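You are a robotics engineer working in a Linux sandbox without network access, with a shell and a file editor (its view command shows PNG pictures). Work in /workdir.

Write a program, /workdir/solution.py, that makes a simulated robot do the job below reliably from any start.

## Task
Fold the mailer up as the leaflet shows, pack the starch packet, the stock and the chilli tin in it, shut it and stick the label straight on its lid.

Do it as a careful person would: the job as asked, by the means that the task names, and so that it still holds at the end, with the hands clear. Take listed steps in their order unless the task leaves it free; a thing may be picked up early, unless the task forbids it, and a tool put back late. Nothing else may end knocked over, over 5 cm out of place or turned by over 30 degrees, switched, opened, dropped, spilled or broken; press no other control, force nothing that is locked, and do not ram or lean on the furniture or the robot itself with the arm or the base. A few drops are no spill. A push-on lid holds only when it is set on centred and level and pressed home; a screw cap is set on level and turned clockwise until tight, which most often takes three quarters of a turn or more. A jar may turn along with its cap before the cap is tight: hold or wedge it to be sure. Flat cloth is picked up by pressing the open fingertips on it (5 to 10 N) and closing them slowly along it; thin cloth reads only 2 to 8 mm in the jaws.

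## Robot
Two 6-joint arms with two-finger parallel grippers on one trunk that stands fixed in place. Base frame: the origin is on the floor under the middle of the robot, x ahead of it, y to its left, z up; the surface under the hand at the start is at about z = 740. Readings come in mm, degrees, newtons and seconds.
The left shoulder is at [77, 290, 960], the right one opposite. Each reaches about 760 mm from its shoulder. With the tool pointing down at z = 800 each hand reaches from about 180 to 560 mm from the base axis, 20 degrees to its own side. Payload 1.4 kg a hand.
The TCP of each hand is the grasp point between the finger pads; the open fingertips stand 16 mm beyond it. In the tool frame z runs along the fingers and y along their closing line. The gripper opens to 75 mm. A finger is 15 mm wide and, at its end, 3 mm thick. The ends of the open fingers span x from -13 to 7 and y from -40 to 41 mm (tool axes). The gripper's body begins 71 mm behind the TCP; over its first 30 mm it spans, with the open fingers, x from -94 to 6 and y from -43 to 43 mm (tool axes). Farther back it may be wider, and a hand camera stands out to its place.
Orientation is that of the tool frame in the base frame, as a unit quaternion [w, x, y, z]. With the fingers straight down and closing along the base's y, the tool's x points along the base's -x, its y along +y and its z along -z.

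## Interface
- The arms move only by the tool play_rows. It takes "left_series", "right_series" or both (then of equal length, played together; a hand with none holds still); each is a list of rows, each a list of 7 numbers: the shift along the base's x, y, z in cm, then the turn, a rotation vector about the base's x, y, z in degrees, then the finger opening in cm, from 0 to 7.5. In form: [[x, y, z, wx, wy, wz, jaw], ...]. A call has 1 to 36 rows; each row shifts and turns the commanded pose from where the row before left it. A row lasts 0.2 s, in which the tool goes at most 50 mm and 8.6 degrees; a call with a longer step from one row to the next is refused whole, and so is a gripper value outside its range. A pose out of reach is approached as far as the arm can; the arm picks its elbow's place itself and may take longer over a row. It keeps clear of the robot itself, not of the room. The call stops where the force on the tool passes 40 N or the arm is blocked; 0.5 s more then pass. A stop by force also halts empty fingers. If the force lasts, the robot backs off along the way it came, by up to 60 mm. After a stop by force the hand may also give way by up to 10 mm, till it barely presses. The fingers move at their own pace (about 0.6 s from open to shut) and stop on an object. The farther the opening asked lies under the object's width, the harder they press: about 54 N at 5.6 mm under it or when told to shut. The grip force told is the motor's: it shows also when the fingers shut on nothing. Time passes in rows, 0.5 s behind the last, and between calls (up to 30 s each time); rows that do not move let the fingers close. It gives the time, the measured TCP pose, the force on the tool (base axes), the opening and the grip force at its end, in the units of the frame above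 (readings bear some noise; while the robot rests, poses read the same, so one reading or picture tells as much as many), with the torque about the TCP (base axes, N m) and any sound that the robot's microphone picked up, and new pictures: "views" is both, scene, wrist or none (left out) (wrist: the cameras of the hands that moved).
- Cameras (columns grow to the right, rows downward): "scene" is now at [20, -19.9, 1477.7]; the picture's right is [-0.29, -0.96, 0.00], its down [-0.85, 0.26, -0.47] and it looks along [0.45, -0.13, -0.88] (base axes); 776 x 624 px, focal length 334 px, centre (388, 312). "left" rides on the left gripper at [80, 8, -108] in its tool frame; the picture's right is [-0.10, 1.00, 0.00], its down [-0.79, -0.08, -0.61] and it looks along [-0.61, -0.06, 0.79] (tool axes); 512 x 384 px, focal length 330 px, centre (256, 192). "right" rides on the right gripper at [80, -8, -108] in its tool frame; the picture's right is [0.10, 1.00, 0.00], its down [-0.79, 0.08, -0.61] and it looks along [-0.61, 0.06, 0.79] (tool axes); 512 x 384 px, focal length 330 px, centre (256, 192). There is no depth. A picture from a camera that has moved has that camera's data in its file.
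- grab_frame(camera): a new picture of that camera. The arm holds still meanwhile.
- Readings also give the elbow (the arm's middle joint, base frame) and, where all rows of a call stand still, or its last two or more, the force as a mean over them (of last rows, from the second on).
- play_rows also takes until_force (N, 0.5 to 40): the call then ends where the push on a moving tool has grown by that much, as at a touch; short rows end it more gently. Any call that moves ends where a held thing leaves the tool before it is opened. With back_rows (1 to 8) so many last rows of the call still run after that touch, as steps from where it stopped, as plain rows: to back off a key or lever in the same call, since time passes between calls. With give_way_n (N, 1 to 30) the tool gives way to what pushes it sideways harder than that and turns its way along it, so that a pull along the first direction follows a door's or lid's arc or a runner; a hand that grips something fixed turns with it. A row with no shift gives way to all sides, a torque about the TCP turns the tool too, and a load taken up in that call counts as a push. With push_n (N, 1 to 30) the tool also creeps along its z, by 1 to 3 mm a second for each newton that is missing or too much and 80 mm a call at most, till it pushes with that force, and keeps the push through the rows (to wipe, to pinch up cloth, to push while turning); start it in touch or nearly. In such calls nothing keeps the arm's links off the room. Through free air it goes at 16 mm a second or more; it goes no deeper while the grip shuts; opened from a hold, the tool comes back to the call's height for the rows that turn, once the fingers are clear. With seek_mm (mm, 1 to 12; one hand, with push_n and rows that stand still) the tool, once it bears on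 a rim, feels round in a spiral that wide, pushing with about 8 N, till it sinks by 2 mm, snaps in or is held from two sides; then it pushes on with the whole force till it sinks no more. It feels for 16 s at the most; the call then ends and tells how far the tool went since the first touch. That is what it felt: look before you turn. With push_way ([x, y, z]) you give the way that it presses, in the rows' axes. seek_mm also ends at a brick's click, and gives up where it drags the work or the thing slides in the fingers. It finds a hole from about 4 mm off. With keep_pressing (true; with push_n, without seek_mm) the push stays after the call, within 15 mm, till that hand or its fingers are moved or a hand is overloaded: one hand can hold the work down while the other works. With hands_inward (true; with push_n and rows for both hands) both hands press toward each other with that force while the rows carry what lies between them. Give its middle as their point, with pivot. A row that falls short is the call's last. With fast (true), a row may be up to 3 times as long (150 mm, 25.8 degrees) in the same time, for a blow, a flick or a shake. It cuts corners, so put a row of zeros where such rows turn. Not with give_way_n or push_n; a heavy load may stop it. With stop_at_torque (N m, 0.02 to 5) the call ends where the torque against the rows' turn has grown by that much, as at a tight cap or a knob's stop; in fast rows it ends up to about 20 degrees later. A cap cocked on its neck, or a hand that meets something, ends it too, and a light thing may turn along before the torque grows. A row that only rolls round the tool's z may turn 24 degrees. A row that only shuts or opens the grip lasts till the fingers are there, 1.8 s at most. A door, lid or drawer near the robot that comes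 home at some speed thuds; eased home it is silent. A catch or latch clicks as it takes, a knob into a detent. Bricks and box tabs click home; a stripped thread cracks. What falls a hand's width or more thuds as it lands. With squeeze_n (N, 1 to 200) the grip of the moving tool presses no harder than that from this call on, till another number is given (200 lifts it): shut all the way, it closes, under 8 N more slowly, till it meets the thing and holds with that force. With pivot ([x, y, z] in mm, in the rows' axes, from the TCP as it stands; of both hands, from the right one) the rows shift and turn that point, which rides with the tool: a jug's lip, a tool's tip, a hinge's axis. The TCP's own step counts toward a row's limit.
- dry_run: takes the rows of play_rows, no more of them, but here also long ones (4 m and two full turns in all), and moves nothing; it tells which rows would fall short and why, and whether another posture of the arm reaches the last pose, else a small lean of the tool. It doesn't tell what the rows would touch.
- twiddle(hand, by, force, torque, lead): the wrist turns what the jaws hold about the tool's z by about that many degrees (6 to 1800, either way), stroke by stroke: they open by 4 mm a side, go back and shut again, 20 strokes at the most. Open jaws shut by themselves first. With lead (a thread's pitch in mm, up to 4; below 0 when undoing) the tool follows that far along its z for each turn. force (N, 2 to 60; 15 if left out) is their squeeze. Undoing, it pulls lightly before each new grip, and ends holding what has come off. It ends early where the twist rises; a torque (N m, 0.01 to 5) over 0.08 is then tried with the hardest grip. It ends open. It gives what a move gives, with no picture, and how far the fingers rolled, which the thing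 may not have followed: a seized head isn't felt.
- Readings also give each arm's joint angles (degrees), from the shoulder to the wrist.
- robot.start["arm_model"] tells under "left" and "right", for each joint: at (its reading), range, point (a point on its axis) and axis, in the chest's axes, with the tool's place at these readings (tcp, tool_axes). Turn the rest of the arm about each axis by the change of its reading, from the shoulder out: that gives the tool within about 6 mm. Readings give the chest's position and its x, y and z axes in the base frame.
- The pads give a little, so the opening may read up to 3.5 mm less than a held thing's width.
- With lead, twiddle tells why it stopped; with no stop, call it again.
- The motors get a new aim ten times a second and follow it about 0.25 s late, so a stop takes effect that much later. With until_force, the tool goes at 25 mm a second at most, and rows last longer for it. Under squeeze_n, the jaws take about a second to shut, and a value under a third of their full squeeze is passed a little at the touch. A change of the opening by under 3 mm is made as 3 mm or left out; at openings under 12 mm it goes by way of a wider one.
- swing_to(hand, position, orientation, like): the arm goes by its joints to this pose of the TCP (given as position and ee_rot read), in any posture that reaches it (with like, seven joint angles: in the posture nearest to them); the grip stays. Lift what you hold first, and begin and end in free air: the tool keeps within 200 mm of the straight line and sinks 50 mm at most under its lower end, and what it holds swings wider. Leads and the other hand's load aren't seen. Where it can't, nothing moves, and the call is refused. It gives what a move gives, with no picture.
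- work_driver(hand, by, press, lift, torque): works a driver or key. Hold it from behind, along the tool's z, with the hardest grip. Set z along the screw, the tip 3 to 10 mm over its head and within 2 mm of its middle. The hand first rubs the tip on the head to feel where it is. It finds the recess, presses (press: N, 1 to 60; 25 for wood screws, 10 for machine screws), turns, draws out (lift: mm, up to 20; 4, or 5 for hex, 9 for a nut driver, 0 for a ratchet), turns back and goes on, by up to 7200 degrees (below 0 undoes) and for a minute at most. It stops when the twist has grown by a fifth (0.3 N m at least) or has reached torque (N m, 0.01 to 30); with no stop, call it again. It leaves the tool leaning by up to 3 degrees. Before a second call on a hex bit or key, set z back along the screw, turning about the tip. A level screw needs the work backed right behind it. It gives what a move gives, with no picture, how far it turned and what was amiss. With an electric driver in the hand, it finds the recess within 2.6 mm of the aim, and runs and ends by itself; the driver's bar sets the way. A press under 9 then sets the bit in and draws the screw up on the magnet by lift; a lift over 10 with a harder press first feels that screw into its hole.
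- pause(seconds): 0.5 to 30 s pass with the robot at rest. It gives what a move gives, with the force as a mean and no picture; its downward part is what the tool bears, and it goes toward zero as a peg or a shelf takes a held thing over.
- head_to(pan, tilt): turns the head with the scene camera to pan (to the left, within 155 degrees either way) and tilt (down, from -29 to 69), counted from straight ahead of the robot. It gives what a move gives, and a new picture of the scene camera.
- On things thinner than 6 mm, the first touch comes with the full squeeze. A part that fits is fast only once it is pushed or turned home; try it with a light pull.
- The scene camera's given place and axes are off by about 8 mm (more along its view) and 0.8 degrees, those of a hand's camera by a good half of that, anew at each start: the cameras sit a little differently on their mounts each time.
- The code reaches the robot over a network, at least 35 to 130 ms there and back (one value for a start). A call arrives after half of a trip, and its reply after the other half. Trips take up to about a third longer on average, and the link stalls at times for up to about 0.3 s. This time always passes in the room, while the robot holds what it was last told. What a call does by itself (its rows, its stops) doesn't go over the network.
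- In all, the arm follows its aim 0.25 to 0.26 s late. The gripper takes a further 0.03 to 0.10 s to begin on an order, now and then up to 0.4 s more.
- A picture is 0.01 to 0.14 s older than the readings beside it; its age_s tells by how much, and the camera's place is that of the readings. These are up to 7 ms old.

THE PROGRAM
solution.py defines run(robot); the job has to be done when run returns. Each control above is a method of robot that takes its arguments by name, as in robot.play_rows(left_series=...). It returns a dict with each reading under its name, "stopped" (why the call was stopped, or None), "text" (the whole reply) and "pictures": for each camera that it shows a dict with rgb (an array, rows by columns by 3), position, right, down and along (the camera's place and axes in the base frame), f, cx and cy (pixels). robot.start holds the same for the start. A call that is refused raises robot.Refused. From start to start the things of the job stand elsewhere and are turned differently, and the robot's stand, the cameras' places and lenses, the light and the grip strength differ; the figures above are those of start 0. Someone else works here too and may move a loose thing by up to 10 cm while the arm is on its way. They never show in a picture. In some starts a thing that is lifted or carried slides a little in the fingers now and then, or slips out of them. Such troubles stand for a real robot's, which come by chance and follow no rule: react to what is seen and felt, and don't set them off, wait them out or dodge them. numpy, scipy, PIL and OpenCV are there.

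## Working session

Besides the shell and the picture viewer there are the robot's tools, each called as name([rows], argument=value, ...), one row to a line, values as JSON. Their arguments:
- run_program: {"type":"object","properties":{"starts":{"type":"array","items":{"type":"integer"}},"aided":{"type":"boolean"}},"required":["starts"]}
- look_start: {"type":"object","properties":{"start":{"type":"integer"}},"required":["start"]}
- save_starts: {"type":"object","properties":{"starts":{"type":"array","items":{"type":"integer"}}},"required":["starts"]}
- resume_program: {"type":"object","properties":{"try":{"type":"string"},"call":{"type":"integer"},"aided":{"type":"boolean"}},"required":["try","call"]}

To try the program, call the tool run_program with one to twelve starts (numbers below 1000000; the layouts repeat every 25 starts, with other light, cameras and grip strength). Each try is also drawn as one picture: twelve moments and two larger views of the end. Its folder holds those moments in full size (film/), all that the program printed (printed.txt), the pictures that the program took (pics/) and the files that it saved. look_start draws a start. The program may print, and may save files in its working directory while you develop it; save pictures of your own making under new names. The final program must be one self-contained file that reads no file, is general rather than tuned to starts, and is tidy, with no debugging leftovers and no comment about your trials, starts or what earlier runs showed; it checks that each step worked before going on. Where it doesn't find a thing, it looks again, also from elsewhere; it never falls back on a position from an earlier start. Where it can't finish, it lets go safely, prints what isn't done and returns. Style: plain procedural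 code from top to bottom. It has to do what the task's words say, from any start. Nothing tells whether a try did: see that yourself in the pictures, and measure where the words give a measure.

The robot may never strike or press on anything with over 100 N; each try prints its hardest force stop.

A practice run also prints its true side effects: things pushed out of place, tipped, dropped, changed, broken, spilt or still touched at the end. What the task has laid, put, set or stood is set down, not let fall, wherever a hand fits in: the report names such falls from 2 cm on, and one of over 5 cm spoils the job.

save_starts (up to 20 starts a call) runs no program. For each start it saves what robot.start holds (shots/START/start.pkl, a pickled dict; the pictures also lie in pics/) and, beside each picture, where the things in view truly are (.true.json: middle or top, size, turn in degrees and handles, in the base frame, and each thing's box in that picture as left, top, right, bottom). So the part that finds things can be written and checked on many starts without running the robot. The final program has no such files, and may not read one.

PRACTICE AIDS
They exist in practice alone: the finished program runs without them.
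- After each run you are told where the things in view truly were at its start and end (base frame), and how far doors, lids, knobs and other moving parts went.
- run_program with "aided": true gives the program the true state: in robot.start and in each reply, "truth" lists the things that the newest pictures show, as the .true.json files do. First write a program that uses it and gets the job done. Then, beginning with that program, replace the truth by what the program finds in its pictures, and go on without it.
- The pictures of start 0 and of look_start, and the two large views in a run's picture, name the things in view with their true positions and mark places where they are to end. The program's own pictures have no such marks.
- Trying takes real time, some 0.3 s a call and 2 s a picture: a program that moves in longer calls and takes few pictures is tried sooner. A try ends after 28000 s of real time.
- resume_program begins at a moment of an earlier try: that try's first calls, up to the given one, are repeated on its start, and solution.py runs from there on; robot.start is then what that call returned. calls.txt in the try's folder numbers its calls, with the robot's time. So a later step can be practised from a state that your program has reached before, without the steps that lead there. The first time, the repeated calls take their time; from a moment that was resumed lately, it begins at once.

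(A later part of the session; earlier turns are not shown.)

run_program(starts=[100,101,103,105,108,111,112,113,116,120,121,123], aided=true)

```text
start 100: the program ran to its end; ended at 380 s after 139 calls; force stops 0; side effects: none; picture: runs/082_start100/film.png
truly, at the start (base frame, mm): mailer middle [338.0, -129.0, 741.0], turned -72.0 degrees; starch packet middle [336.0, 230.0, 754.0], turned -79.0 degrees; mailer inside top [342.0, -128.0, 743.0], turned -72.0 degrees; stock middle [425.0, 241.0, 754.0], turned -79.0 degrees; chilli tin middle [246.0, 218.0, 754.0], turned -82.0 degrees; label middle [290.0, -497.0, 815.0], turned -88.0 degrees; mailer left inner wall middle [268.0, 89.0, 741.0], turned to 0.0 degrees (shut 90.0, open 0.0); mailer left wall top middle [280.0, 51.0, 741.0], turned to 0.0 degrees (shut 90.0, open 0.0); mailer front wall middle [245.0, -159.0, 741.0], turned to 0.0 degrees (shut 90.0, open 0.0); mailer left outer wall middle [292.0, 13.0, 741.0], turned to 0.0 degrees (shut 90.0, open 0.0); mailer right front ear middle [288.0, -290.0, 741.0], turned to -0.0 degrees (shut 90.0, open 0.0); mailer left front ear middle [204.0, -28.0, 741.0], turned to -0.0 degrees (shut 90.0, open 0.0); mailer left back ear middle [388.0, 31.0, 741.0], turned to 0.0 degrees (shut 90.0, open 0.0); mailer right outer wall middle [384.0, -272.0, 741.0], turned to 0.0 degrees (shut 90.0, open 0.0); white goods tray middle [333.0, 229.0, 747.0], turned -82.0 degrees; mailer back wall middle [431.0, -99.0, 741.0], turned to -0.0 degrees (shut 90.0, open 0.0)
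truly, at the end (base frame, mm): mailer middle [377.0, -135.0, 767.0], turned -87.0 degrees; starch packet middle [336.0, 230.0, 754.0], turned -79.0 degrees; mailer inside top [381.0, -135.0, 767.0], turned -87.0 degrees; stock middle [425.0, 242.0, 754.0], turned -79.0 degrees; chilli tin middle [246.0, 218.0, 754.0], turned -82.0 degrees; label middle [290.0, -497.0, 815.0], turned -88.0 degrees; mailer front wall middle [329.0, -138.0, 829.0], turned to 78.2 degrees (shut 90.0, open 0.0); mailer right front ear middle [363.0, -248.0, 821.0], turned to 86.6 degrees (shut 90.0, open 0.0); mailer left inner wall middle [396.0, 67.0, 836.0], turned to 1.2 degrees (shut 90.0, open 0.0); mailer left wall top middle [387.0, 38.0, 812.0], turned to 1.2 degrees (shut 90.0, open 0.0); mailer left front ear middle [349.0, -27.0, 821.0], turned to 90.1 degrees (shut 90.0, open 0.0); mailer left outer wall middle [378.0, 7.0, 789.0], turned to 40.1 degrees (shut 90.0, open 0.0); mailer left back ear middle [455.0, -20.0, 775.0], turned to 90.0 degrees (shut 90.0, open 0.0); mailer right outer wall middle [389.0, -284.0, 774.0], turned to 12.0 degrees (shut 90.0, open 0.0); mailer right wall top middle [395.0, -322.0, 782.0], turned to 0.2 degrees (shut 90.0, open 0.0); mailer left lid wing middle [555.0, 5.0, 765.0], turned to 0.3 degrees (shut 90.0, open 0.0)
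truly, parts that move: mailer left inner wall turns from 90 (shut) to 0 (open) degrees: 0 at the start, -2.7 to 6.1 on the way, 1.2 at the end; mailer left wall top turns from 90 (shut) to 0 (open) degrees: 0 at the start, -3.2 to 8 on the way, 1.2 at the end; mailer front wall turns from 90 (shut) to 0 (open) degrees: 0 at the start, 0 to 162.1 on the way, 78.2 at the end; mailer left outer wall turns from 90 (shut) to 0 (open) degrees: 0 at the start, -8.9 to 90.4 on the way, 40.1 at the end; mailer right front ear turns from 90 (shut) to 0 (open) degrees: -0 at the start, -78.9 to 164.3 on the way, 86.6 at the end; mailer left front ear turns from 90 (shut) to 0 (open) degrees: -0 at the start, -78.9 to 163.3 on the way, 90.1 at the end; mailer left back ear turns from 90 (shut) to 0 (open) degrees: 0 at the start, 0 to 172 on the way, 90 at the end; mailer right outer wall turns from 90 (shut) to 0 (open) degrees: 0 at the start, -0.1 to 29.3 on the way, 12 at the end
FAILED fold the left side wall: RuntimeError('fold the left side wall: a pose is out of reach')

start 101: the program ran to its end; ended at 442 s after 157 calls; force stops 0; side effects: none; picture: runs/082_start101/film.png
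truly, at the start (base frame, mm): mailer middle [367.0, 38.0, 741.0], turned -87.0 degrees; starch packet middle [416.0, 452.0, 754.0], turned -77.0 degrees; mailer inside top [371.0, 38.0, 743.0], turned -87.0 degrees; stock middle [504.0, 468.0, 754.0], turned -77.0 degrees; chilli tin middle [327.0, 436.0, 754.0], turned -80.0 degrees; label middle [372.0, -374.0, 815.0], turned -75.0 degrees; label feeder middle [406.0, -364.0, 777.0], turned -75.0 degrees; mailer right inner wall middle [378.0, -191.0, 741.0], turned to 0.0 degrees (shut 90.0, open 0.0); mailer right wall top middle [376.0, -151.0, 741.0], turned to 0.0 degrees (shut 90.0, open 0.0); mailer right outer wall middle [374.0, -112.0, 741.0], turned to 0.0 degrees (shut 90.0, open 0.0); mailer right back ear middle [470.0, -94.0, 741.0], turned to 0.0 degrees (shut 90.0, open 0.0); mailer right front ear middle [277.0, -104.0, 741.0], turned to -0.0 degrees (shut 90.0, open 0.0); mailer right lid wing middle [568.0, -81.0, 741.0], turned to 0.0 degrees (shut 90.0, open 0.0); white goods tray middle [414.0, 452.0, 747.0], turned -80.0 degrees; mailer back wall middle [465.0, 43.0, 741.0], turned to -0.0 degrees (shut 90.0, open 0.0); mailer front wall middle [269.0, 33.0, 741.0], turned to 0.0 degrees (shut 90.0, open 0.0)
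truly, at the end (base frame, mm): mailer middle [351.0, 5.0, 776.0], turned -99.0 degrees; starch packet middle [416.0, 452.0, 754.0], turned -77.0 degrees; mailer inside top [355.0, 4.0, 775.0], turned -99.0 degrees; stock middle [504.0, 468.0, 754.0], turned -77.0 degrees; chilli tin middle [327.0, 436.0, 754.0], turned -80.0 degrees; mailer front wall middle [316.0, 10.0, 843.0], turned to 81.0 degrees (shut 90.0, open 0.0); mailer right front ear middle [323.0, -104.0, 830.0], turned to 86.3 degrees (shut 90.0, open 0.0); mailer left inner wall middle [424.0, 196.0, 840.0], turned to 1.3 degrees (shut 90.0, open 0.0); mailer left wall top middle [404.0, 170.0, 817.0], turned to 1.3 degrees (shut 90.0, open 0.0); mailer left front ear middle [357.0, 115.0, 830.0], turned to 89.9 degrees (shut 90.0, open 0.0); mailer left outer wall middle [385.0, 143.0, 796.0], turned to 40.7 degrees (shut 90.0, open 0.0); mailer left back ear middle [453.0, 100.0, 769.0], turned to 91.2 degrees (shut 90.0, open 0.0); mailer right outer wall middle [333.0, -143.0, 782.0], turned to 12.1 degrees (shut 90.0, open 0.0); mailer right wall top middle [332.0, -182.0, 789.0], turned to 0.1 degrees (shut 90.0, open 0.0); mailer right back ear middle [420.0, -117.0, 769.0], turned to 89.6 degrees (shut 90.0, open 0.0); mailer left lid wing middle [552.0, 105.0, 742.0], turned to 1.0 degrees (shut 90.0, open 0.0)
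truly, parts that move: mailer right inner wall turns from 90 (shut) to 0 (open) degrees: 0 at the start, -0.1 to 0 on the way, -0.1 at the end; mailer right wall top turns from 90 (shut) to 0 (open) degrees: 0 at the start, 0 to 0.2 on the way, 0.1 at the end; mailer right outer wall turns from 90 (shut) to 0 (open) degrees: 0 at the start, 0 to 28.3 on the way, 12.1 at the end; mailer right back ear turns from 90 (shut) to 0 (open) degrees: 0 at the start, 0 to 172 on the way, 89.6 at the end; mailer right front ear turns from 90 (shut) to 0 (open) degrees: -0 at the start, -78.8 to 163.6 on the way, 86.3 at the end; mailer right lid wing turns from 90 (shut) to 0 (open) degrees: 0 at the start, 0 to 0 on the way, 0 at the end; mailer back wall turns from 90 (shut) to 0 (open) degrees: -0 at the start, -0.3 to 92.2 on the way, 34.5 at the end; mailer front wall turns from 90 (shut) to 0 (open) degrees: 0 at the start, 0 to 161.9 on the way, 81 at the end
FAILED fold the left side wall: RuntimeError('fold the left side wall: a pose is out of reach')

start 103: the program ran to its end; ended at 371 s after 141 calls; force stops 0; side effects: kit box front is still touched; picture: runs/082_start103/film.png
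truly, at the start (base frame, mm): mailer middle [410.0, 31.0, 741.0], turned -71.0 degrees; starch packet middle [449.0, 480.0, 754.0], turned -92.0 degrees; mailer inside top [414.0, 32.0, 743.0], turned -71.0 degrees; stock middle [538.0, 472.0, 754.0], turned -92.0 degrees; chilli tin middle [359.0, 489.0, 754.0], turned -95.0 degrees; label middle [405.0, -308.0, 815.0], turned -86.0 degrees; label feeder middle [440.0, -305.0, 777.0], turned -86.0 degrees; mailer right front ear middle [364.0, -131.0, 741.0], turned to -0.0 degrees (shut 90.0, open 0.0); mailer right inner wall middle [485.0, -185.0, 741.0], turned to 0.0 degrees (shut 90.0, open 0.0); white goods tray middle [446.0, 480.0, 747.0], turned -95.0 degrees; mailer right wall top middle [472.0, -148.0, 741.0], turned to 0.0 degrees (shut 90.0, open 0.0); mailer right outer wall middle [459.0, -111.0, 741.0], turned to 0.0 degrees (shut 90.0, open 0.0); mailer left inner wall middle [334.0, 247.0, 741.0], turned to 0.0 degrees (shut 90.0, open 0.0); mailer left wall top middle [347.0, 210.0, 741.0], turned to 0.0 degrees (shut 90.0, open 0.0)
truly, at the end (base frame, mm): mailer middle [402.0, 30.0, 752.0], turned -91.0 degrees; starch packet middle [449.0, 480.0, 754.0], turned -92.0 degrees; mailer inside top [407.0, 30.0, 753.0], turned -91.0 degrees; chilli tin middle [359.0, 489.0, 754.0], turned -95.0 degrees; mailer front wall middle [345.0, 32.0, 799.0], turned to 85.7 degrees (shut 90.0, open 0.0); mailer right front ear middle [370.0, -81.0, 795.0], turned to 86.0 degrees (shut 90.0, open 0.0); mailer left front ear middle [375.0, 141.0, 795.0], turned to 89.3 degrees (shut 90.0, open 0.0); mailer left wall top middle [414.0, 202.0, 800.0], turned to 1.3 degrees (shut 90.0, open 0.0);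 mailer left outer wall middle [409.0, 172.0, 775.0], turned to 39.9 degrees (shut 90.0, open 0.0); mailer left back ear middle [486.0, 138.0, 781.0], turned to 91.0 degrees (shut 90.0, open 0.0); mailer left inner wall middle [419.0, 231.0, 826.0], turned to 1.3 degrees (shut 90.0, open 0.0); mailer right outer wall middle [400.0, -119.0, 759.0], turned to 11.4 degrees (shut 90.0, open 0.0); mailer back wall middle [496.0, 28.0, 757.0], turned to 34.6 degrees (shut 90.0, open 0.0); mailer right wall top middle [401.0, -158.0, 767.0], turned to 0.1 degrees (shut 90.0, open 0.0); mailer left lid wing middle [586.0, 156.0, 797.0], turned to 0.8 degrees (shut 90.0, open 0.0); mailer lid middle [584.0, 27.0, 797.0], turned to -0.4 degrees (shut 90.0, open 0.0)
truly, parts that move: mailer right front ear turns from 90 (shut) to 0 (open) degrees: -0 at the start, -78.8 to 164.5 on the way, 86 at the end; mailer right inner wall turns from 90 (shut) to 0 (open) degrees: 0 at the start, -0.2 to 0.1 on the way, -0.1 at the end; mailer right wall top turns from 90 (shut) to 0 (open) degrees: 0 at the start, 0 to 0.3 on the way, 0.1 at the end; mailer right outer wall turns from 90 (shut) to 0 (open) degrees: 0 at the start, -0.1 to 26.7 on the way, 11.4 at the end; mailer left inner wall turns from 90 (shut) to 0 (open) degrees: 0 at the start, -1.5 to 4.3 on the way, 1.3 at the end; mailer left wall top turns from 90 (shut) to 0 (open) degrees: 0 at the start, -1.5 to 5 on the way, 1.3 at the end; mailer left outer wall turns from 90 (shut) to 0 (open) degrees: 0 at the start, -4.5 to 88.3 on the way, 39.9 at the end; mailer left back ear turns from 90 (shut) to 0 (open) degrees: 0 at the start, 0 to 172 on the way, 91 at the end
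FAILED fold the left side wall: RuntimeError('fold the left side wall: a pose is out of reach')

start 105: the program ran to its end; ended at 361 s after 140 calls; force stops 0; side effects: kit box is still touched; picture: runs/082_start105/film.png
truly, at the start (base frame, mm): mailer middle [452.0, -178.0, 741.0], turned -30.0 degrees; starch packet middle [394.0, 234.0, 754.0], turned -69.0 degrees; mailer inside top [454.0, -175.0, 743.0], turned -30.0 degrees; stock middle [478.0, 262.0, 754.0], turned -69.0 degrees; chilli tin middle [307.0, 206.0, 754.0], turned -72.0 degrees; label middle [375.0, -459.0, 815.0], turned -108.0 degrees; mailer left front ear middle [284.0, -192.0, 741.0], turned to -0.0 degrees (shut 90.0, open 0.0); mailer left outer wall middle [322.0, -102.0, 741.0], turned to 0.0 degrees (shut 90.0, open 0.0); mailer left wall top middle [288.0, -82.0, 741.0], turned to 0.0 degrees (shut 90.0, open 0.0); mailer left inner wall middle [254.0, -62.0, 741.0], turned to 0.0 degrees (shut 90.0, open 0.0); mailer front wall middle [402.0, -263.0, 741.0], turned to 0.0 degrees (shut 90.0, open 0.0); mailer left back ear middle [382.0, -25.0, 741.0], turned to 0.0 degrees (shut 90.0, open 0.0); mailer left lid wing middle [439.0, 55.0, 741.0], turned to 0.0 degrees (shut 90.0, open 0.0); white goods tray middle [391.0, 233.0, 747.0], turned -72.0 degrees; mailer back wall middle [501.0, -94.0, 741.0], turned to -0.0 degrees (shut 90.0, open 0.0); mailer right front ear middle [521.0, -331.0, 741.0], turned to -0.0 degrees (shut 90.0, open 0.0)
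truly, at the end (base frame, mm): mailer middle [463.0, -137.0, 741.0], turned -90.0 degrees; starch packet middle [392.0, 244.0, 754.0], turned -72.0 degrees; mailer inside top [467.0, -137.0, 743.0], turned -90.0 degrees; stock middle [478.0, 267.0, 754.0], turned -72.0 degrees; label middle [375.0, -459.0, 815.0], turned -108.0 degrees; mailer left back ear middle [541.0, -27.0, 783.0], turned to 89.3 degrees (shut 90.0, open 0.0); mailer back wall middle [556.0, -138.0, 760.0], turned to 31.1 degrees (shut 90.0, open 0.0); mailer left outer wall middle [464.0, 13.0, 742.0], turned to 0.5 degrees (shut 90.0, open 0.0); mailer front wall middle [368.0, -137.0, 756.0], turned to 23.1 degrees (shut 90.0, open 0.0); mailer left wall top middle [464.0, 52.0, 742.0], turned to 0.1 degrees (shut 90.0, open 0.0); mailer left front ear middle [370.0, 1.0, 756.0], turned to 0.6 degrees (shut 90.0, open 0.0); mailer right back ear middle [540.0, -247.0, 783.0], turned to 90.6 degrees (shut 90.0, open 0.0); mailer lid middle [639.0, -138.0, 810.0], turned to -0.3 degrees (shut 90.0, open 0.0); mailer left inner wall middle [464.0, 92.0, 743.0], turned to 0.1 degrees (shut 90.0, open 0.0); mailer left lid wing middle [639.0, -9.0, 810.0], turned to 0.7 degrees (shut 90.0, open 0.0); mailer right front ear middle [369.0, -275.0, 756.0], turned to 0.9 degrees (shut 90.0, open 0.0)
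truly, parts that move: mailer left front ear turns from 90 (shut) to 0 (open) degrees: -0 at the start, -0 to 0.7 on the way, 0.6 at the end; mailer left outer wall turns from 90 (shut) to 0 (open) degrees: 0 at the start, -0.4 to 2.2 on the way, 0.5 at the end; mailer left wall top turns from 90 (shut) to 0 (open) degrees: 0 at the start, 0 to 0.1 on the way, 0.1 at the end; mailer left inner wall turns from 90 (shut) to 0 (open) degrees: 0 at the start, 0 to 0.1 on the way, 0.1 at the end; mailer front wall turns from 90 (shut) to 0 (open) degrees: 0 at the start, 0 to 41.2 on the way, 23.1 at the end; mailer left back ear turns from 90 (shut) to 0 (open) degrees: 0 at the start, 0 to 172 on the way, 89.3 at the end; mailer left lid wing turns from 90 (shut) to 0 (open) degrees: 0 at the start, 0 to 0.8 on the way, 0.7 at the end; mailer back wall turns from 90 (shut) to 0 (open) degrees: -0 at the start, -0.1 to 89.1 on the way, 31.1 at the end
FAILED raise the front wall: RuntimeError('raise the front wall: stopped in row 14 (left hand): the arm was blocked (hand on something outside); the commanded pose is now the measured one')

start 108: the program ran to its end; ended at 368 s after 135 calls; force stops 0; side effects: kit box front is still touched; picture: runs/082_start108/film.png
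truly, at the start (base frame, mm): mailer middle [310.0, 1.0, 741.0], turned -111.0 degrees; starch packet middle [358.0, 434.0, 754.0], turned -91.0 degrees; mailer inside top [314.0, 0.0, 743.0], turned -111.0 degrees; stock middle [446.0, 428.0, 754.0], turned -91.0 degrees; chilli tin middle [267.0, 441.0, 754.0], turned -94.0 degrees; label middle [303.0, -432.0, 815.0], turned -66.0 degrees; mailer front wall middle [219.0, 36.0, 741.0], turned to 0.0 degrees (shut 90.0, open 0.0); mailer right outer wall middle [256.0, -139.0, 741.0], turned to 0.0 degrees (shut 90.0, open 0.0); mailer right front ear middle [171.0, -93.0, 741.0], turned to -0.0 degrees (shut 90.0, open 0.0); mailer back wall middle [402.0, -34.0, 741.0], turned to -0.0 degrees (shut 90.0, open 0.0); mailer right wall top middle [242.0, -176.0, 741.0], turned to 0.0 degrees (shut 90.0, open 0.0); mailer right back ear middle [351.0, -162.0, 741.0], turned to 0.0 degrees (shut 90.0, open 0.0); mailer left inner wall middle [392.0, 215.0, 741.0], turned to 0.0 degrees (shut 90.0, open 0.0); mailer right inner wall middle [228.0, -213.0, 741.0], turned to 0.0 degrees (shut 90.0, open 0.0); mailer left front ear middle [269.0, 164.0, 741.0], turned to -0.0 degrees (shut 90.0, open 0.0); mailer left wall top middle [378.0, 178.0, 741.0], turned to 0.0 degrees (shut 90.0, open 0.0)
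truly, at the end (base frame, mm): mailer middle [404.0, 10.0, 753.0], turned -91.0 degrees; starch packet middle [358.0, 434.0, 754.0], turned -91.0 degrees; mailer inside top [408.0, 10.0, 754.0], turned -91.0 degrees; stock middle [446.0, 428.0, 754.0], turned -91.0 degrees; chilli tin middle [267.0, 441.0, 754.0], turned -94.0 degrees; label middle [303.0, -432.0, 815.0], turned -66.0 degrees; mailer front wall middle [348.0, 11.0, 801.0], turned to 85.0 degrees (shut 90.0, open 0.0); mailer left front ear middle [377.0, 120.0, 797.0], turned to 90.1 degrees (shut 90.0, open 0.0); mailer right front ear middle [373.0, -101.0, 797.0], turned to 85.9 degrees (shut 90.0, open 0.0); mailer left wall top middle [417.0, 180.0, 803.0], turned to 1.3 degrees (shut 90.0, open 0.0); mailer left outer wall middle [412.0, 151.0, 777.0], turned to 41.6 degrees (shut 90.0, open 0.0); mailer left inner wall middle [423.0, 208.0, 830.0], turned to 1.3 degrees (shut 90.0, open 0.0); mailer left back ear middle [488.0, 118.0, 781.0], turned to 90.7 degrees (shut 90.0, open 0.0); mailer right outer wall middle [403.0, -139.0, 762.0], turned to 14.0 degrees (shut 90.0, open 0.0); mailer right wall top middle [404.0, -178.0, 771.0], turned to 0.2 degrees (shut 90.0, open 0.0); mailer back wall middle [498.0, 8.0, 756.0], turned to 34.4 degrees (shut 90.0, open 0.0)
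truly, parts that move: mailer front wall turns from 90 (shut) to 0 (open) degrees: 0 at the start, 0 to 161.9 on the way, 85 at the end; mailer right outer wall turns from 90 (shut) to 0 (open) degrees: 0 at the start, 0 to 31.2 on the way, 14 at the end; mailer right front ear turns from 90 (shut) to 0 (open) degrees: -0 at the start, -78.9 to 164.3 on the way, 85.9 at the end; mailer back wall turns from 90 (shut) to 0 (open) degrees: -0 at the start, -0.3 to 92.2 on the way, 34.4 at the end; mailer right wall top turns from 90 (shut) to 0 (open) degrees: 0 at the start, 0 to 0.3 on the way, 0.2 at the end; mailer right back ear turns from 90 (shut) to 0 (open) degrees: 0 at the start, -0.1 to 172 on the way, 89.3 at the end; mailer left inner wall turns from 90 (shut) to 0 (open) degrees: 0 at the start, -3.5 to 4.6 on the way, 1.3 at the end; mailer right inner wall turns from 90 (shut) to 0 (open) degrees: 0 at the start, -0.2 to 0 on the way, -0.2 at the end
FAILED fold the left side wall: RuntimeError('fold the left side wall: a pose is out of reach')

start 111: the program ran to its end; ended at 835 s after 301 calls; force stops 0; side effects: none; picture: runs/082_start111/film.png
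truly, at the start (base frame, mm): mailer middle [298.0, -101.0, 741.0], turned -92.0 degrees; starch packet middle [366.0, 317.0, 754.0], turned -89.0 degrees; mailer inside top [302.0, -102.0, 743.0], turned -92.0 degrees; stock middle [455.0, 314.0, 754.0], turned -89.0 degrees; chilli tin middle [275.0, 320.0, 754.0], turned -92.0 degrees; label middle [364.0, -520.0, 815.0], turned -89.0 degrees; mailer left inner wall middle [305.0, 128.0, 741.0], turned to 0.0 degrees (shut 90.0, open 0.0); mailer left wall top middle [304.0, 88.0, 741.0], turned to 0.0 degrees (shut 90.0, open 0.0); mailer front wall middle [200.0, -98.0, 741.0], turned to 0.0 degrees (shut 90.0, open 0.0); mailer left outer wall middle [303.0, 49.0, 741.0], turned to 0.0 degrees (shut 90.0, open 0.0); mailer left front ear middle [206.0, 39.0, 741.0], turned to -0.0 degrees (shut 90.0, open 0.0); mailer back wall middle [396.0, -105.0, 741.0], turned to -0.0 degrees (shut 90.0, open 0.0); mailer left back ear middle [399.0, 33.0, 741.0], turned to 0.0 degrees (shut 90.0, open 0.0); mailer right front ear middle [197.0, -236.0, 741.0], turned to -0.0 degrees (shut 90.0, open 0.0); mailer right outer wall middle [293.0, -251.0, 741.0], turned to 0.0 degrees (shut 90.0, open 0.0); white goods tray middle [363.0, 317.0, 747.0], turned -92.0 degrees
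truly, at the end (base frame, mm): mailer middle [400.0, -4.0, 741.0], turned -72.0 degrees; label middle [392.0, -522.0, 816.0], turned -88.0 degrees; mailer lid middle [401.0, -4.0, 812.0], turned to 91.5 degrees (shut 90.0, open 0.0); mailer front wall middle [341.0, -23.0, 778.0], turned to 89.4 degrees (shut 90.0, open 0.0); mailer tuck flap middle [344.0, -22.0, 777.0], turned to 88.1 degrees (shut 90.0, open 0.0); mailer right wall top middle [433.0, -109.0, 815.0], turned to 90.3 degrees (shut 90.0, open 0.0); mailer left wall top middle [367.0, 101.0, 815.0], turned to 89.9 degrees (shut 90.0, open 0.0); mailer back wall middle [458.0, 14.0, 778.0], turned to 90.7 degrees (shut 90.0, open 0.0); mailer right inner wall middle [432.0, -106.0, 778.0], turned to 89.1 degrees (shut 90.0, open 0.0); mailer right outer wall middle [434.0, -112.0, 778.0], turned to 89.6 degrees (shut 90.0, open 0.0); mailer left lid wing middle [372.0, 88.0, 786.0], turned to 103.1 degrees (shut 90.0, open 0.0); mailer left outer wall middle [366.0, 104.0, 778.0], turned to 89.6 degrees (shut 90.0, open 0.0); white goods tray middle [363.0, 317.0, 747.0], turned -92.0 degrees; mailer leaflet middle [786.0, -32.0, 873.0], turned -99.0 degrees
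truly, parts that move: mailer left inner wall turns from 90 (shut) to 0 (open) degrees: 0 at the start, -1.8 to 110 on the way, 89.5 at the end; mailer left wall top turns from 90 (shut) to 0 (open) degrees: 0 at the start, -2.2 to 98 on the way, 89.9 at the end; mailer front wall turns from 90 (shut) to 0 (open) degrees: 0 at the start, 0 to 161.6 on the way, 89.4 at the end; mailer left outer wall turns from 90 (shut) to 0 (open) degrees: 0 at the start, -6.9 to 90.4 on the way, 89.6 at the end; mailer left front ear turns from 90 (shut) to 0 (open) degrees: -0 at the start, -78.5 to 165.1 on the way, 89.6 at the end; mailer back wall turns from 90 (shut) to 0 (open) degrees: -0 at the start, -0.3 to 92.2 on the way, 90.7 at the end; mailer left back ear turns from 90 (shut) to 0 (open) degrees: 0 at the start, 0 to 172 on the way, 89.5 at the end; mailer right front ear turns from 90 (shut) to 0 (open) degrees: -0 at the start, -78.5 to 163.5 on the way, 89.6 at the end
FAILED stick the label on: RuntimeError('stick the label on: the label is not in the fingers')

start 112: the program ran to its end; ended at 380 s after 143 calls; force stops 0; side effects: kit box front is still touched; picture: runs/082_start112/film.png
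truly, at the start (base frame, mm): mailer middle [379.0, 75.0, 741.0], turned -123.0 degrees; starch packet middle [370.0, 480.0, 754.0], turned -69.0 degrees; mailer inside top [382.0, 73.0, 743.0], turned -123.0 degrees; stock middle [455.0, 507.0, 754.0], turned -69.0 degrees; chilli tin middle [284.0, 452.0, 754.0], turned -72.0 degrees; label middle [334.0, -302.0, 815.0], turned -87.0 degrees; label feeder middle [369.0, -301.0, 777.0], turned -87.0 degrees; mailer right lid wing middle [472.0, -139.0, 741.0], turned to 0.0 degrees (shut 90.0, open 0.0); mailer right back ear middle [386.0, -93.0, 741.0], turned to 0.0 degrees (shut 90.0, open 0.0); white goods tray middle [368.0, 479.0, 747.0], turned -72.0 degrees; mailer right inner wall middle [255.0, -117.0, 741.0], turned to 0.0 degrees (shut 90.0, open 0.0); mailer right wall top middle [276.0, -84.0, 741.0], turned to 0.0 degrees (shut 90.0, open 0.0); mailer right outer wall middle [298.0, -51.0, 741.0], turned to 0.0 degrees (shut 90.0, open 0.0); mailer lid middle [542.0, -30.0, 741.0], turned to -0.0 degrees (shut 90.0, open 0.0); mailer left front ear middle [372.0, 243.0, 741.0], turned to -0.0 degrees (shut 90.0, open 0.0); mailer tuck flap middle [620.0, -80.0, 741.0], turned to -0.0 degrees (shut 90.0, open 0.0)
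truly, at the end (base frame, mm): mailer middle [412.0, 42.0, 755.0], turned -94.0 degrees; starch packet middle [370.0, 480.0, 754.0], turned -69.0 degrees; mailer inside top [416.0, 42.0, 755.0], turned -94.0 degrees; stock middle [455.0, 507.0, 754.0], turned -69.0 degrees; chilli tin middle [284.0, 452.0, 754.0], turned -72.0 degrees; mailer front wall middle [357.0, 45.0, 804.0], turned to 85.7 degrees (shut 90.0, open 0.0); mailer left front ear middle [392.0, 153.0, 799.0], turned to 90.0 degrees (shut 90.0, open 0.0); mailer left outer wall middle [426.0, 182.0, 778.0], turned to 41.6 degrees (shut 90.0, open 0.0); mailer left wall top middle [434.0, 211.0, 804.0], turned to 1.3 degrees (shut 90.0, open 0.0); mailer right front ear middle [377.0, -68.0, 799.0], turned to 86.0 degrees (shut 90.0, open 0.0); mailer left back ear middle [501.0, 146.0, 780.0], turned to 90.8 degrees (shut 90.0, open 0.0); mailer left inner wall middle [442.0, 239.0, 831.0], turned to 1.3 degrees (shut 90.0, open 0.0); mailer right outer wall middle [404.0, -107.0, 762.0], turned to 11.9 degrees (shut 90.0, open 0.0); mailer right wall top middle [404.0, -146.0, 770.0], turned to 0.1 degrees (shut 90.0, open 0.0); mailer back wall middle [506.0, 36.0, 755.0], turned to 34.4 degrees (shut 90.0, open 0.0); mailer left lid wing middle [604.0, 159.0, 791.0], turned to 0.1 degrees (shut 90.0, open 0.0)
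truly, parts that move: mailer right lid wing turns from 90 (shut) to 0 (open) degrees: 0 at the start, 0 to 0.1 on the way, 0.1 at the end; mailer right back ear turns from 90 (shut) to 0 (open) degrees: 0 at the start, 0 to 172 on the way, 89.1 at the end; mailer right inner wall turns from 90 (shut) to 0 (open) degrees: 0 at the start, 0 to 0.1 on the way, 0.1 at the end; mailer right wall top turns from 90 (shut) to 0 (open) degrees: 0 at the start, 0 to 0.1 on the way, 0.1 at the end; mailer right outer wall turns from 90 (shut) to 0 (open) degrees: 0 at the start, 0 to 27.6 on the way, 11.9 at the end; mailer lid turns from 90 (shut) to 0 (open) degrees: -0 at the start, -0.1 to 0.1 on the way, -0.1 at the end; mailer left front ear turns from 90 (shut) to 0 (open) degrees: -0 at the start, -78.8 to 162.9 on the way, 90 at the end; mailer tuck flap turns from 90 (shut) to 0 (open) degrees: -0 at the start, -0 to -0 on the way, -0 at the end
FAILED fold the left side wall: RuntimeError('fold the left side wall: a pose is out of reach')

start 113: the program ran to its end; ended at 533 s after 196 calls; force stops 0; side effects: kit box left side is still touched; kit box left inner is still touched; picture: runs/082_start113/film.png
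truly, at the start (base frame, mm): mailer middle [450.0, 161.0, 741.0], turned -61.0 degrees; starch packet middle [507.0, 504.0, 754.0], turned -91.0 degrees; mailer inside top [454.0, 163.0, 743.0], turned -61.0 degrees; stock middle [596.0, 498.0, 754.0], turned -91.0 degrees; chilli tin middle [416.0, 511.0, 754.0], turned -94.0 degrees; label middle [488.0, -295.0, 815.0], turned -103.0 degrees; label feeder middle [523.0, -303.0, 777.0], turned -103.0 degrees; mailer left inner wall middle [339.0, 362.0, 741.0], turned to 0.0 degrees (shut 90.0, open 0.0); mailer left wall top middle [358.0, 327.0, 741.0], turned to 0.0 degrees (shut 90.0, open 0.0); mailer left outer wall middle [378.0, 292.0, 741.0], turned to 0.0 degrees (shut 90.0, open 0.0); mailer left front ear middle [299.0, 235.0, 741.0], turned to -0.0 degrees (shut 90.0, open 0.0); mailer left back ear middle [468.0, 328.0, 741.0], turned to 0.0 degrees (shut 90.0, open 0.0); mailer right front ear middle [432.0, -6.0, 741.0], turned to -0.0 degrees (shut 90.0, open 0.0); mailer right inner wall middle [561.0, -39.0, 741.0], turned to 0.0 degrees (shut 90.0, open 0.0); mailer right wall top middle [542.0, -5.0, 741.0], turned to 0.0 degrees (shut 90.0, open 0.0); mailer front wall middle [365.0, 114.0, 741.0], turned to 0.0 degrees (shut 90.0, open 0.0)
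truly, at the end (base frame, mm): mailer middle [413.0, 15.0, 800.0], turned -93.0 degrees; starch packet middle [507.0, 504.0, 754.0], turned -91.0 degrees; mailer inside top [417.0, 15.0, 802.0], turned -93.0 degrees; chilli tin middle [416.0, 511.0, 754.0], turned -94.0 degrees; label middle [488.0, -295.0, 815.0], turned -103.0 degrees; mailer left wall top middle [421.0, 147.0, 805.0], turned to 90.3 degrees (shut 90.0, open 0.0); mailer left inner wall middle [420.0, 125.0, 776.0], turned to 90.1 degrees (shut 90.0, open 0.0); mailer left outer wall middle [420.0, 131.0, 772.0], turned to 89.7 degrees (shut 90.0, open 0.0); mailer left front ear middle [385.0, 129.0, 774.0], turned to 89.5 degrees (shut 90.0, open 0.0); mailer left lid wing middle [494.0, 190.0, 846.0], turned to -1.4 degrees (shut 90.0, open 0.0); mailer front wall middle [352.0, 37.0, 831.0], turned to 88.2 degrees (shut 90.0, open 0.0); mailer back wall middle [476.0, 30.0, 832.0], turned to 89.8 degrees (shut 90.0, open 0.0); mailer right inner wall middle [402.0, -175.0, 928.0], turned to -1.5 degrees (shut 90.0, open 0.0); mailer lid middle [487.0, 80.0, 913.0], turned to -7.5 degrees (shut 90.0, open 0.0); label feeder middle [523.0, -303.0, 777.0], turned -103.0 degrees; mailer right wall top middle [404.0, -143.0, 905.0], turned to -1.4 degrees (shut 90.0, open 0.0)
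truly, parts that move: mailer left inner wall turns from 90 (shut) to 0 (open) degrees: 0 at the start, -3.6 to 111.9 on the way, 90.1 at the end; mailer left wall top turns from 90 (shut) to 0 (open) degrees: 0 at the start, -4.3 to 90.5 on the way, 90.3 at the end; mailer left outer wall turns from 90 (shut) to 0 (open) degrees: 0 at the start, -11 to 90.5 on the way, 89.7 at the end; mailer left front ear turns from 90 (shut) to 0 (open) degrees: -0 at the start, -77.9 to 164.4 on the way, 89.5 at the end; mailer left back ear turns from 90 (shut) to 0 (open) degrees: 0 at the start, 0 to 172 on the way, 89.6 at the end; mailer right front ear turns from 90 (shut) to 0 (open) degrees: -0 at the start, -77.9 to 165.2 on the way, 86.5 at the end; mailer right inner wall turns from 90 (shut) to 0 (open) degrees: 0 at the start, -1.5 to 0.4 on the way, -1.5 at the end; mailer right wall top turns from 90 (shut) to 0 (open) degrees: 0 at the start, -1.7 to 0.1 on the way, -1.4 at the end
FAILED fold the right side wall: RuntimeError('fold the right side wall: stopped in row 12 (right hand): the arm was blocked; the commanded pose is now the measured one')

start 116: the program ran to its end; ended at 364 s after 135 calls; force stops 0; side effects: kit box front is still touched; picture: runs/082_start116/film.png
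truly, at the start (base frame, mm): mailer middle [349.0, -95.0, 741.0], turned -67.0 degrees; starch packet middle [443.0, 329.0, 754.0], turned -92.0 degrees; mailer inside top [353.0, -93.0, 743.0], turned -67.0 degrees; stock middle [532.0, 322.0, 754.0], turned -92.0 degrees; chilli tin middle [353.0, 337.0, 754.0], turned -95.0 degrees; label middle [351.0, -449.0, 815.0], turned -116.0 degrees; mailer front wall middle [259.0, -133.0, 741.0], turned to 0.0 degrees (shut 90.0, open 0.0); mailer left front ear middle [207.0, -5.0, 741.0], turned to -0.0 degrees (shut 90.0, open 0.0); mailer left outer wall middle [291.0, 43.0, 741.0], turned to 0.0 degrees (shut 90.0, open 0.0); mailer left wall top middle [276.0, 80.0, 741.0], turned to 0.0 degrees (shut 90.0, open 0.0); mailer back wall middle [440.0, -57.0, 741.0], turned to -0.0 degrees (shut 90.0, open 0.0); mailer right front ear middle [314.0, -259.0, 741.0], turned to -0.0 degrees (shut 90.0, open 0.0); mailer left back ear middle [385.0, 70.0, 741.0], turned to 0.0 degrees (shut 90.0, open 0.0); mailer left inner wall middle [260.0, 116.0, 741.0], turned to 0.0 degrees (shut 90.0, open 0.0); mailer right outer wall middle [408.0, -233.0, 741.0], turned to 0.0 degrees (shut 90.0, open 0.0); white goods tray middle [440.0, 330.0, 747.0], turned -95.0 degrees
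truly, at the end (base frame, mm): mailer middle [397.0, -38.0, 755.0], turned -87.0 degrees; starch packet middle [443.0, 329.0, 754.0], turned -92.0 degrees; mailer inside top [401.0, -38.0, 756.0], turned -87.0 degrees; chilli tin middle [353.0, 337.0, 754.0], turned -95.0 degrees; mailer left back ear middle [474.0, 76.0, 780.0], turned to 90.5 degrees (shut 90.0, open 0.0); mailer front wall middle [341.0, -41.0, 805.0], turned to 84.1 degrees (shut 90.0, open 0.0); mailer left outer wall middle [395.0, 103.0, 779.0], turned to 41.4 degrees (shut 90.0, open 0.0); mailer right front ear middle [374.0, -151.0, 801.0], turned to 85.9 degrees (shut 90.0, open 0.0); mailer left wall top middle [399.0, 133.0, 805.0], turned to 1.3 degrees (shut 90.0, open 0.0); mailer left front ear middle [363.0, 70.0, 801.0], turned to 90.2 degrees (shut 90.0, open 0.0); mailer left inner wall middle [404.0, 162.0, 831.0], turned to 1.3 degrees (shut 90.0, open 0.0); mailer right outer wall middle [406.0, -187.0, 763.0], turned to 13.1 degrees (shut 90.0, open 0.0); mailer back wall middle [491.0, -33.0, 755.0], turned to 34.4 degrees (shut 90.0, open 0.0); mailer left lid wing middle [574.0, 101.0, 790.0], turned to 0.4 degrees (shut 90.0, open 0.0); mailer right wall top middle [410.0, -225.0, 772.0], turned to 0.2 degrees (shut 90.0, open 0.0); mailer lid middle [580.0, -28.0, 790.0], turned to -0.4 degrees (shut 90.0, open 0.0)
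truly, parts that move: mailer front wall turns from 90 (shut) to 0 (open) degrees: 0 at the start, 0 to 161.7 on the way, 84.1 at the end; mailer left front ear turns from 90 (shut) to 0 (open) degrees: -0 at the start, -78.8 to 163.9 on the way, 90.2 at the end; mailer left outer wall turns from 90 (shut) to 0 (open) degrees: 0 at the start, -10 to 90.4 on the way, 41.4 at the end; mailer left wall top turns from 90 (shut) to 0 (open) degrees: 0 at the start, -3.7 to 7.2 on the way, 1.3 at the end; mailer back wall turns from 90 (shut) to 0 (open) degrees: -0 at the start, -0.5 to 92.2 on the way, 34.4 at the end; mailer right front ear turns from 90 (shut) to 0 (open) degrees: -0 at the start, -78.8 to 164.7 on the way, 85.9 at the end; mailer left back ear turns from 90 (shut) to 0 (open) degrees: 0 at the start, 0 to 172 on the way, 90.5 at the end; mailer left inner wall turns from 90 (shut) to 0 (open) degrees: 0 at the start, -3.1 to 5.1 on the way, 1.3 at the end
FAILED fold the left side wall: RuntimeError('fold the left side wall: a pose is out of reach')

start 120: the program ran to its end; ended at 390 s after 145 calls; force stops 0; side effects: kit box front is still touched; picture: runs/082_start120/film.png
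truly, at the start (base frame, mm): mailer middle [296.0, 20.0, 741.0], turned -92.0 degrees; starch packet middle [381.0, 365.0, 754.0], turned -100.0 degrees; mailer inside top [300.0, 20.0, 743.0], turned -92.0 degrees; stock middle [467.0, 344.0, 754.0], turned -100.0 degrees; chilli tin middle [292.0, 386.0, 754.0], turned -103.0 degrees; label middle [332.0, -421.0, 815.0], turned -76.0 degrees; mailer left inner wall middle [305.0, 249.0, 741.0], turned to 0.0 degrees (shut 90.0, open 0.0); mailer right outer wall middle [290.0, -130.0, 741.0], turned to 0.0 degrees (shut 90.0, open 0.0); mailer left wall top middle [303.0, 210.0, 741.0], turned to 0.0 degrees (shut 90.0, open 0.0); white goods tray middle [378.0, 365.0, 747.0], turned -103.0 degrees; mailer right front ear middle [194.0, -114.0, 741.0], turned to -0.0 degrees (shut 90.0, open 0.0); mailer front wall middle [198.0, 24.0, 741.0], turned to 0.0 degrees (shut 90.0, open 0.0); mailer right wall top middle [288.0, -170.0, 741.0], turned to 0.0 degrees (shut 90.0, open 0.0); mailer left outer wall middle [302.0, 170.0, 741.0], turned to 0.0 degrees (shut 90.0, open 0.0); mailer right back ear middle [387.0, -122.0, 741.0], turned to 0.0 degrees (shut 90.0, open 0.0); mailer back wall middle [394.0, 16.0, 741.0], turned to -0.0 degrees (shut 90.0, open 0.0)
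truly, at the end (base frame, mm): mailer middle [381.0, -10.0, 753.0], turned -90.0 degrees; starch packet middle [381.0, 365.0, 754.0], turned -100.0 degrees; mailer inside top [385.0, -10.0, 754.0], turned -90.0 degrees; stock middle [467.0, 344.0, 754.0], turned -100.0 degrees; chilli tin middle [292.0, 386.0, 754.0], turned -103.0 degrees; label middle [332.0, -421.0, 815.0], turned -76.0 degrees; mailer front wall middle [325.0, -11.0, 802.0], turned to 85.8 degrees (shut 90.0, open 0.0); mailer left front ear middle [351.0, 100.0, 797.0], turned to 89.1 degrees (shut 90.0, open 0.0); mailer right front ear middle [353.0, -122.0, 797.0], turned to 86.9 degrees (shut 90.0, open 0.0); mailer left wall top middle [389.0, 163.0, 800.0], turned to 1.3 degrees (shut 90.0, open 0.0); mailer left outer wall middle [384.0, 132.0, 776.0], turned to 38.4 degrees (shut 90.0, open 0.0); mailer left back ear middle [462.0, 100.0, 781.0], turned to 91.0 degrees (shut 90.0, open 0.0); mailer left inner wall middle [393.0, 193.0, 825.0], turned to 1.3 degrees (shut 90.0, open 0.0); mailer right outer wall middle [383.0, -160.0, 760.0], turned to 10.7 degrees (shut 90.0, open 0.0); mailer right wall top middle [385.0, -199.0, 767.0], turned to 0.1 degrees (shut 90.0, open 0.0); mailer back wall middle [475.0, -10.0, 756.0], turned to 34.3 degrees (shut 90.0, open 0.0)
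truly, parts that move: mailer left inner wall turns from 90 (shut) to 0 (open) degrees: 0 at the start, -0.7 to 4.5 on the way, 1.3 at the end; mailer right outer wall turns from 90 (shut) to 0 (open) degrees: 0 at the start, 0 to 25.8 on the way, 10.7 at the end; mailer left wall top turns from 90 (shut) to 0 (open) degrees: 0 at the start, -0.6 to 5.2 on the way, 1.3 at the end; mailer right front ear turns from 90 (shut) to 0 (open) degrees: -0 at the start, -78.8 to 163.5 on the way, 86.9 at the end; mailer front wall turns from 90 (shut) to 0 (open) degrees: 0 at the start, 0 to 161.8 on the way, 85.8 at the end; mailer right wall top turns from 90 (shut) to 0 (open) degrees: 0 at the start, 0 to 0.3 on the way, 0.1 at the end; mailer left outer wall turns from 90 (shut) to 0 (open) degrees: 0 at the start, -1.9 to 85.8 on the way, 38.4 at the end; mailer right back ear turns from 90 (shut) to 0 (open) degrees: 0 at the start, 0 to 172 on the way, 89.8 at the end
FAILED fold the left side wall: RuntimeError('fold the left side wall: a pose is out of reach')

start 121: the program ran to its end; ended at 368 s after 137 calls; force stops 0; side effects: kit box front is still touched; picture: runs/082_start121/film.png
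truly, at the start (base frame, mm): mailer middle [322.0, 75.0, 741.0], turned -80.0 degrees; starch packet middle [390.0, 477.0, 754.0], turned -94.0 degrees; mailer inside top [326.0, 75.0, 743.0], turned -80.0 degrees; stock middle [478.0, 465.0, 754.0], turned -94.0 degrees; chilli tin middle [299.0, 488.0, 754.0], turned -97.0 degrees; label middle [344.0, -311.0, 815.0], turned -73.0 degrees; label feeder middle [378.0, -301.0, 777.0], turned -73.0 degrees; mailer right inner wall middle [361.0, -151.0, 741.0], turned to 0.0 degrees (shut 90.0, open 0.0); mailer right wall top middle [354.0, -113.0, 741.0], turned to 0.0 degrees (shut 90.0, open 0.0); mailer right outer wall middle [347.0, -73.0, 741.0], turned to 0.0 degrees (shut 90.0, open 0.0); mailer right back ear middle [440.0, -45.0, 741.0], turned to 0.0 degrees (shut 90.0, open 0.0); mailer right front ear middle [250.0, -77.0, 741.0], turned to -0.0 degrees (shut 90.0, open 0.0); mailer left inner wall middle [283.0, 300.0, 741.0], turned to 0.0 degrees (shut 90.0, open 0.0); white goods tray middle [387.0, 477.0, 747.0], turned -97.0 degrees; mailer left wall top middle [290.0, 262.0, 741.0], turned to 0.0 degrees (shut 90.0, open 0.0); mailer left outer wall middle [296.0, 222.0, 741.0], turned to 0.0 degrees (shut 90.0, open 0.0)
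truly, at the end (base frame, mm): mailer middle [399.0, 54.0, 749.0], turned -94.0 degrees; starch packet middle [390.0, 477.0, 754.0], turned -94.0 degrees; mailer inside top [403.0, 53.0, 750.0], turned -94.0 degrees; stock middle [478.0, 465.0, 754.0], turned -94.0 degrees; chilli tin middle [299.0, 488.0, 754.0], turned -97.0 degrees; mailer front wall middle [339.0, 58.0, 793.0], turned to 84.7 degrees (shut 90.0, open 0.0); mailer right front ear middle [358.0, -55.0, 791.0], turned to 86.1 degrees (shut 90.0, open 0.0); mailer left back ear middle [486.0, 157.0, 782.0], turned to 90.9 degrees (shut 90.0, open 0.0); mailer left front ear middle [375.0, 165.0, 791.0], turned to 91.1 degrees (shut 90.0, open 0.0); mailer left wall top middle [418.0, 223.0, 799.0], turned to 1.2 degrees (shut 90.0, open 0.0); mailer left outer wall middle [413.0, 194.0, 773.0], turned to 41.1 degrees (shut 90.0, open 0.0); mailer left inner wall middle [424.0, 252.0, 826.0], turned to 1.3 degrees (shut 90.0, open 0.0); mailer right outer wall middle [388.0, -95.0, 758.0], turned to 13.3 degrees (shut 90.0, open 0.0); mailer back wall middle [492.0, 46.0, 758.0], turned to 34.9 degrees (shut 90.0, open 0.0); mailer left lid wing middle [587.0, 169.0, 803.0], turned to 0.3 degrees (shut 90.0, open 0.0); mailer lid middle [577.0, 40.0, 803.0], turned to -0.3 degrees (shut 90.0, open 0.0)
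truly, parts that move: mailer right inner wall turns from 90 (shut) to 0 (open) degrees: 0 at the start, -0.1 to 0.2 on the way, 0.2 at the end; mailer right wall top turns from 90 (shut) to 0 (open) degrees: 0 at the start, -0.2 to 0.1 on the way, -0.2 at the end; mailer right outer wall turns from 90 (shut) to 0 (open) degrees: 0 at the start, 0 to 30.5 on the way, 13.3 at the end; mailer right back ear turns from 90 (shut) to 0 (open) degrees: 0 at the start, 0 to 172 on the way, 89.4 at the end; mailer right front ear turns from 90 (shut) to 0 (open) degrees: -0 at the start, -78.9 to 164.5 on the way, 86.1 at the end; mailer left inner wall turns from 90 (shut) to 0 (open) degrees: 0 at the start, -3.1 to 4.9 on the way, 1.3 at the end; mailer left wall top turns from 90 (shut) to 0 (open) degrees: 0 at the start, -3.7 to 6.7 on the way, 1.2 at the end; mailer left outer wall turns from 90 (shut) to 0 (open) degrees: 0 at the start, -10 to 90.4 on the way, 41.1 at the end
FAILED fold the left side wall: RuntimeError('fold the left side wall: a pose is out of reach')

start 123: the program ran to its end; ended at 363 s after 133 calls; force stops 0; side effects: kit box front is still touched; picture: runs/082_start123/film.png
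truly, at the start (base frame, mm): mailer middle [347.0, 99.0, 741.0], turned -96.0 degrees; starch packet middle [423.0, 454.0, 754.0], turned -90.0 degrees; mailer inside top [351.0, 98.0, 743.0], turned -96.0 degrees; stock middle [512.0, 449.0, 754.0], turned -90.0 degrees; chilli tin middle [332.0, 460.0, 754.0], turned -93.0 degrees; label middle [359.0, -351.0, 815.0], turned -77.0 degrees; label feeder middle [394.0, -343.0, 777.0], turned -77.0 degrees; mailer right inner wall middle [325.0, -129.0, 741.0], turned to 0.0 degrees (shut 90.0, open 0.0); mailer right wall top middle [329.0, -90.0, 741.0], turned to 0.0 degrees (shut 90.0, open 0.0); mailer left wall top middle [365.0, 288.0, 741.0], turned to 0.0 degrees (shut 90.0, open 0.0); mailer left inner wall middle [369.0, 327.0, 741.0], turned to 0.0 degrees (shut 90.0, open 0.0); mailer left outer wall middle [362.0, 248.0, 741.0], turned to 0.0 degrees (shut 90.0, open 0.0); mailer left front ear middle [264.0, 245.0, 741.0], turned to -0.0 degrees (shut 90.0, open 0.0); mailer right back ear middle [430.0, -48.0, 741.0], turned to 0.0 degrees (shut 90.0, open 0.0); mailer right outer wall middle [332.0, -51.0, 741.0], turned to 0.0 degrees (shut 90.0, open 0.0); mailer left back ear middle [457.0, 226.0, 741.0], turned to 0.0 degrees (shut 90.0, open 0.0)
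truly, at the end (base frame, mm): mailer middle [413.0, 3.0, 742.0], turned -96.0 degrees; mailer inside top [417.0, 3.0, 743.0], turned -96.0 degrees; mailer front wall middle [350.0, 9.0, 778.0], turned to 87.0 degrees (shut 90.0, open 0.0); mailer right front ear middle [366.0, -104.0, 778.0], turned to 86.8 degrees (shut 90.0, open 0.0); mailer left back ear middle [499.0, 104.0, 784.0], turned to 91.1 degrees (shut 90.0, open 0.0); mailer left wall top middle [430.0, 174.0, 791.0], turned to 1.3 degrees (shut 90.0, open 0.0); mailer left inner wall middle [433.0, 203.0, 817.0], turned to 1.3 degrees (shut 90.0, open 0.0); mailer left outer wall middle [427.0, 144.0, 765.0], turned to 39.8 degrees (shut 90.0, open 0.0); mailer right outer wall middle [398.0, -146.0, 748.0], turned to 10.8 degrees (shut 90.0, open 0.0); mailer left lid wing middle [598.0, 114.0, 814.0], turned to 0.2 degrees (shut 90.0, open 0.0); mailer left front ear middle [388.0, 116.0, 778.0], turned to 89.3 degrees (shut 90.0, open 0.0); mailer right wall top middle [394.0, -185.0, 756.0], turned to -0.1 degrees (shut 90.0, open 0.0); mailer back wall middle [505.0, -6.0, 761.0], turned to 32.9 degrees (shut 90.0, open 0.0); mailer lid middle [585.0, -14.0, 814.0], turned to -0.3 degrees (shut 90.0, open 0.0); mailer right inner wall middle [390.0, -223.0, 763.0], turned to 0.2 degrees (shut 90.0, open 0.0); mailer tuck flap middle [663.0, -22.0, 864.0], turned to -0.0 degrees (shut 90.0, open 0.0)
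truly, parts that move: mailer right inner wall turns from 90 (shut) to 0 (open) degrees: 0 at the start, -0.1 to 0.2 on the way, 0.2 at the end; mailer right wall top turns from 90 (shut) to 0 (open) degrees: 0 at the start, -0.1 to 0.1 on the way, -0.1 at the end; mailer left wall top turns from 90 (shut) to 0 (open) degrees: 0 at the start, -1 to 5 on the way, 1.3 at the end; mailer left inner wall turns from 90 (shut) to 0 (open) degrees: 0 at the start, -0.9 to 4.3 on the way, 1.3 at the end; mailer left outer wall turns from 90 (shut) to 0 (open) degrees: 0 at the start, -2.4 to 87.7 on the way, 39.8 at the end; mailer left front ear turns from 90 (shut) to 0 (open) degrees: -0 at the start, -78 to 162.4 on the way, 89.3 at the end; mailer right back ear turns from 90 (shut) to 0 (open) degrees: 0 at the start, 0 to 172 on the way, 89.5 at the end; mailer right outer wall turns from 90 (shut) to 0 (open) degrees: 0 at the start, -0.1 to 25.5 on the way, 10.8 at the end
FAILED fold the left side wall: RuntimeError('fold the left side wall: a pose is out of reach')
```

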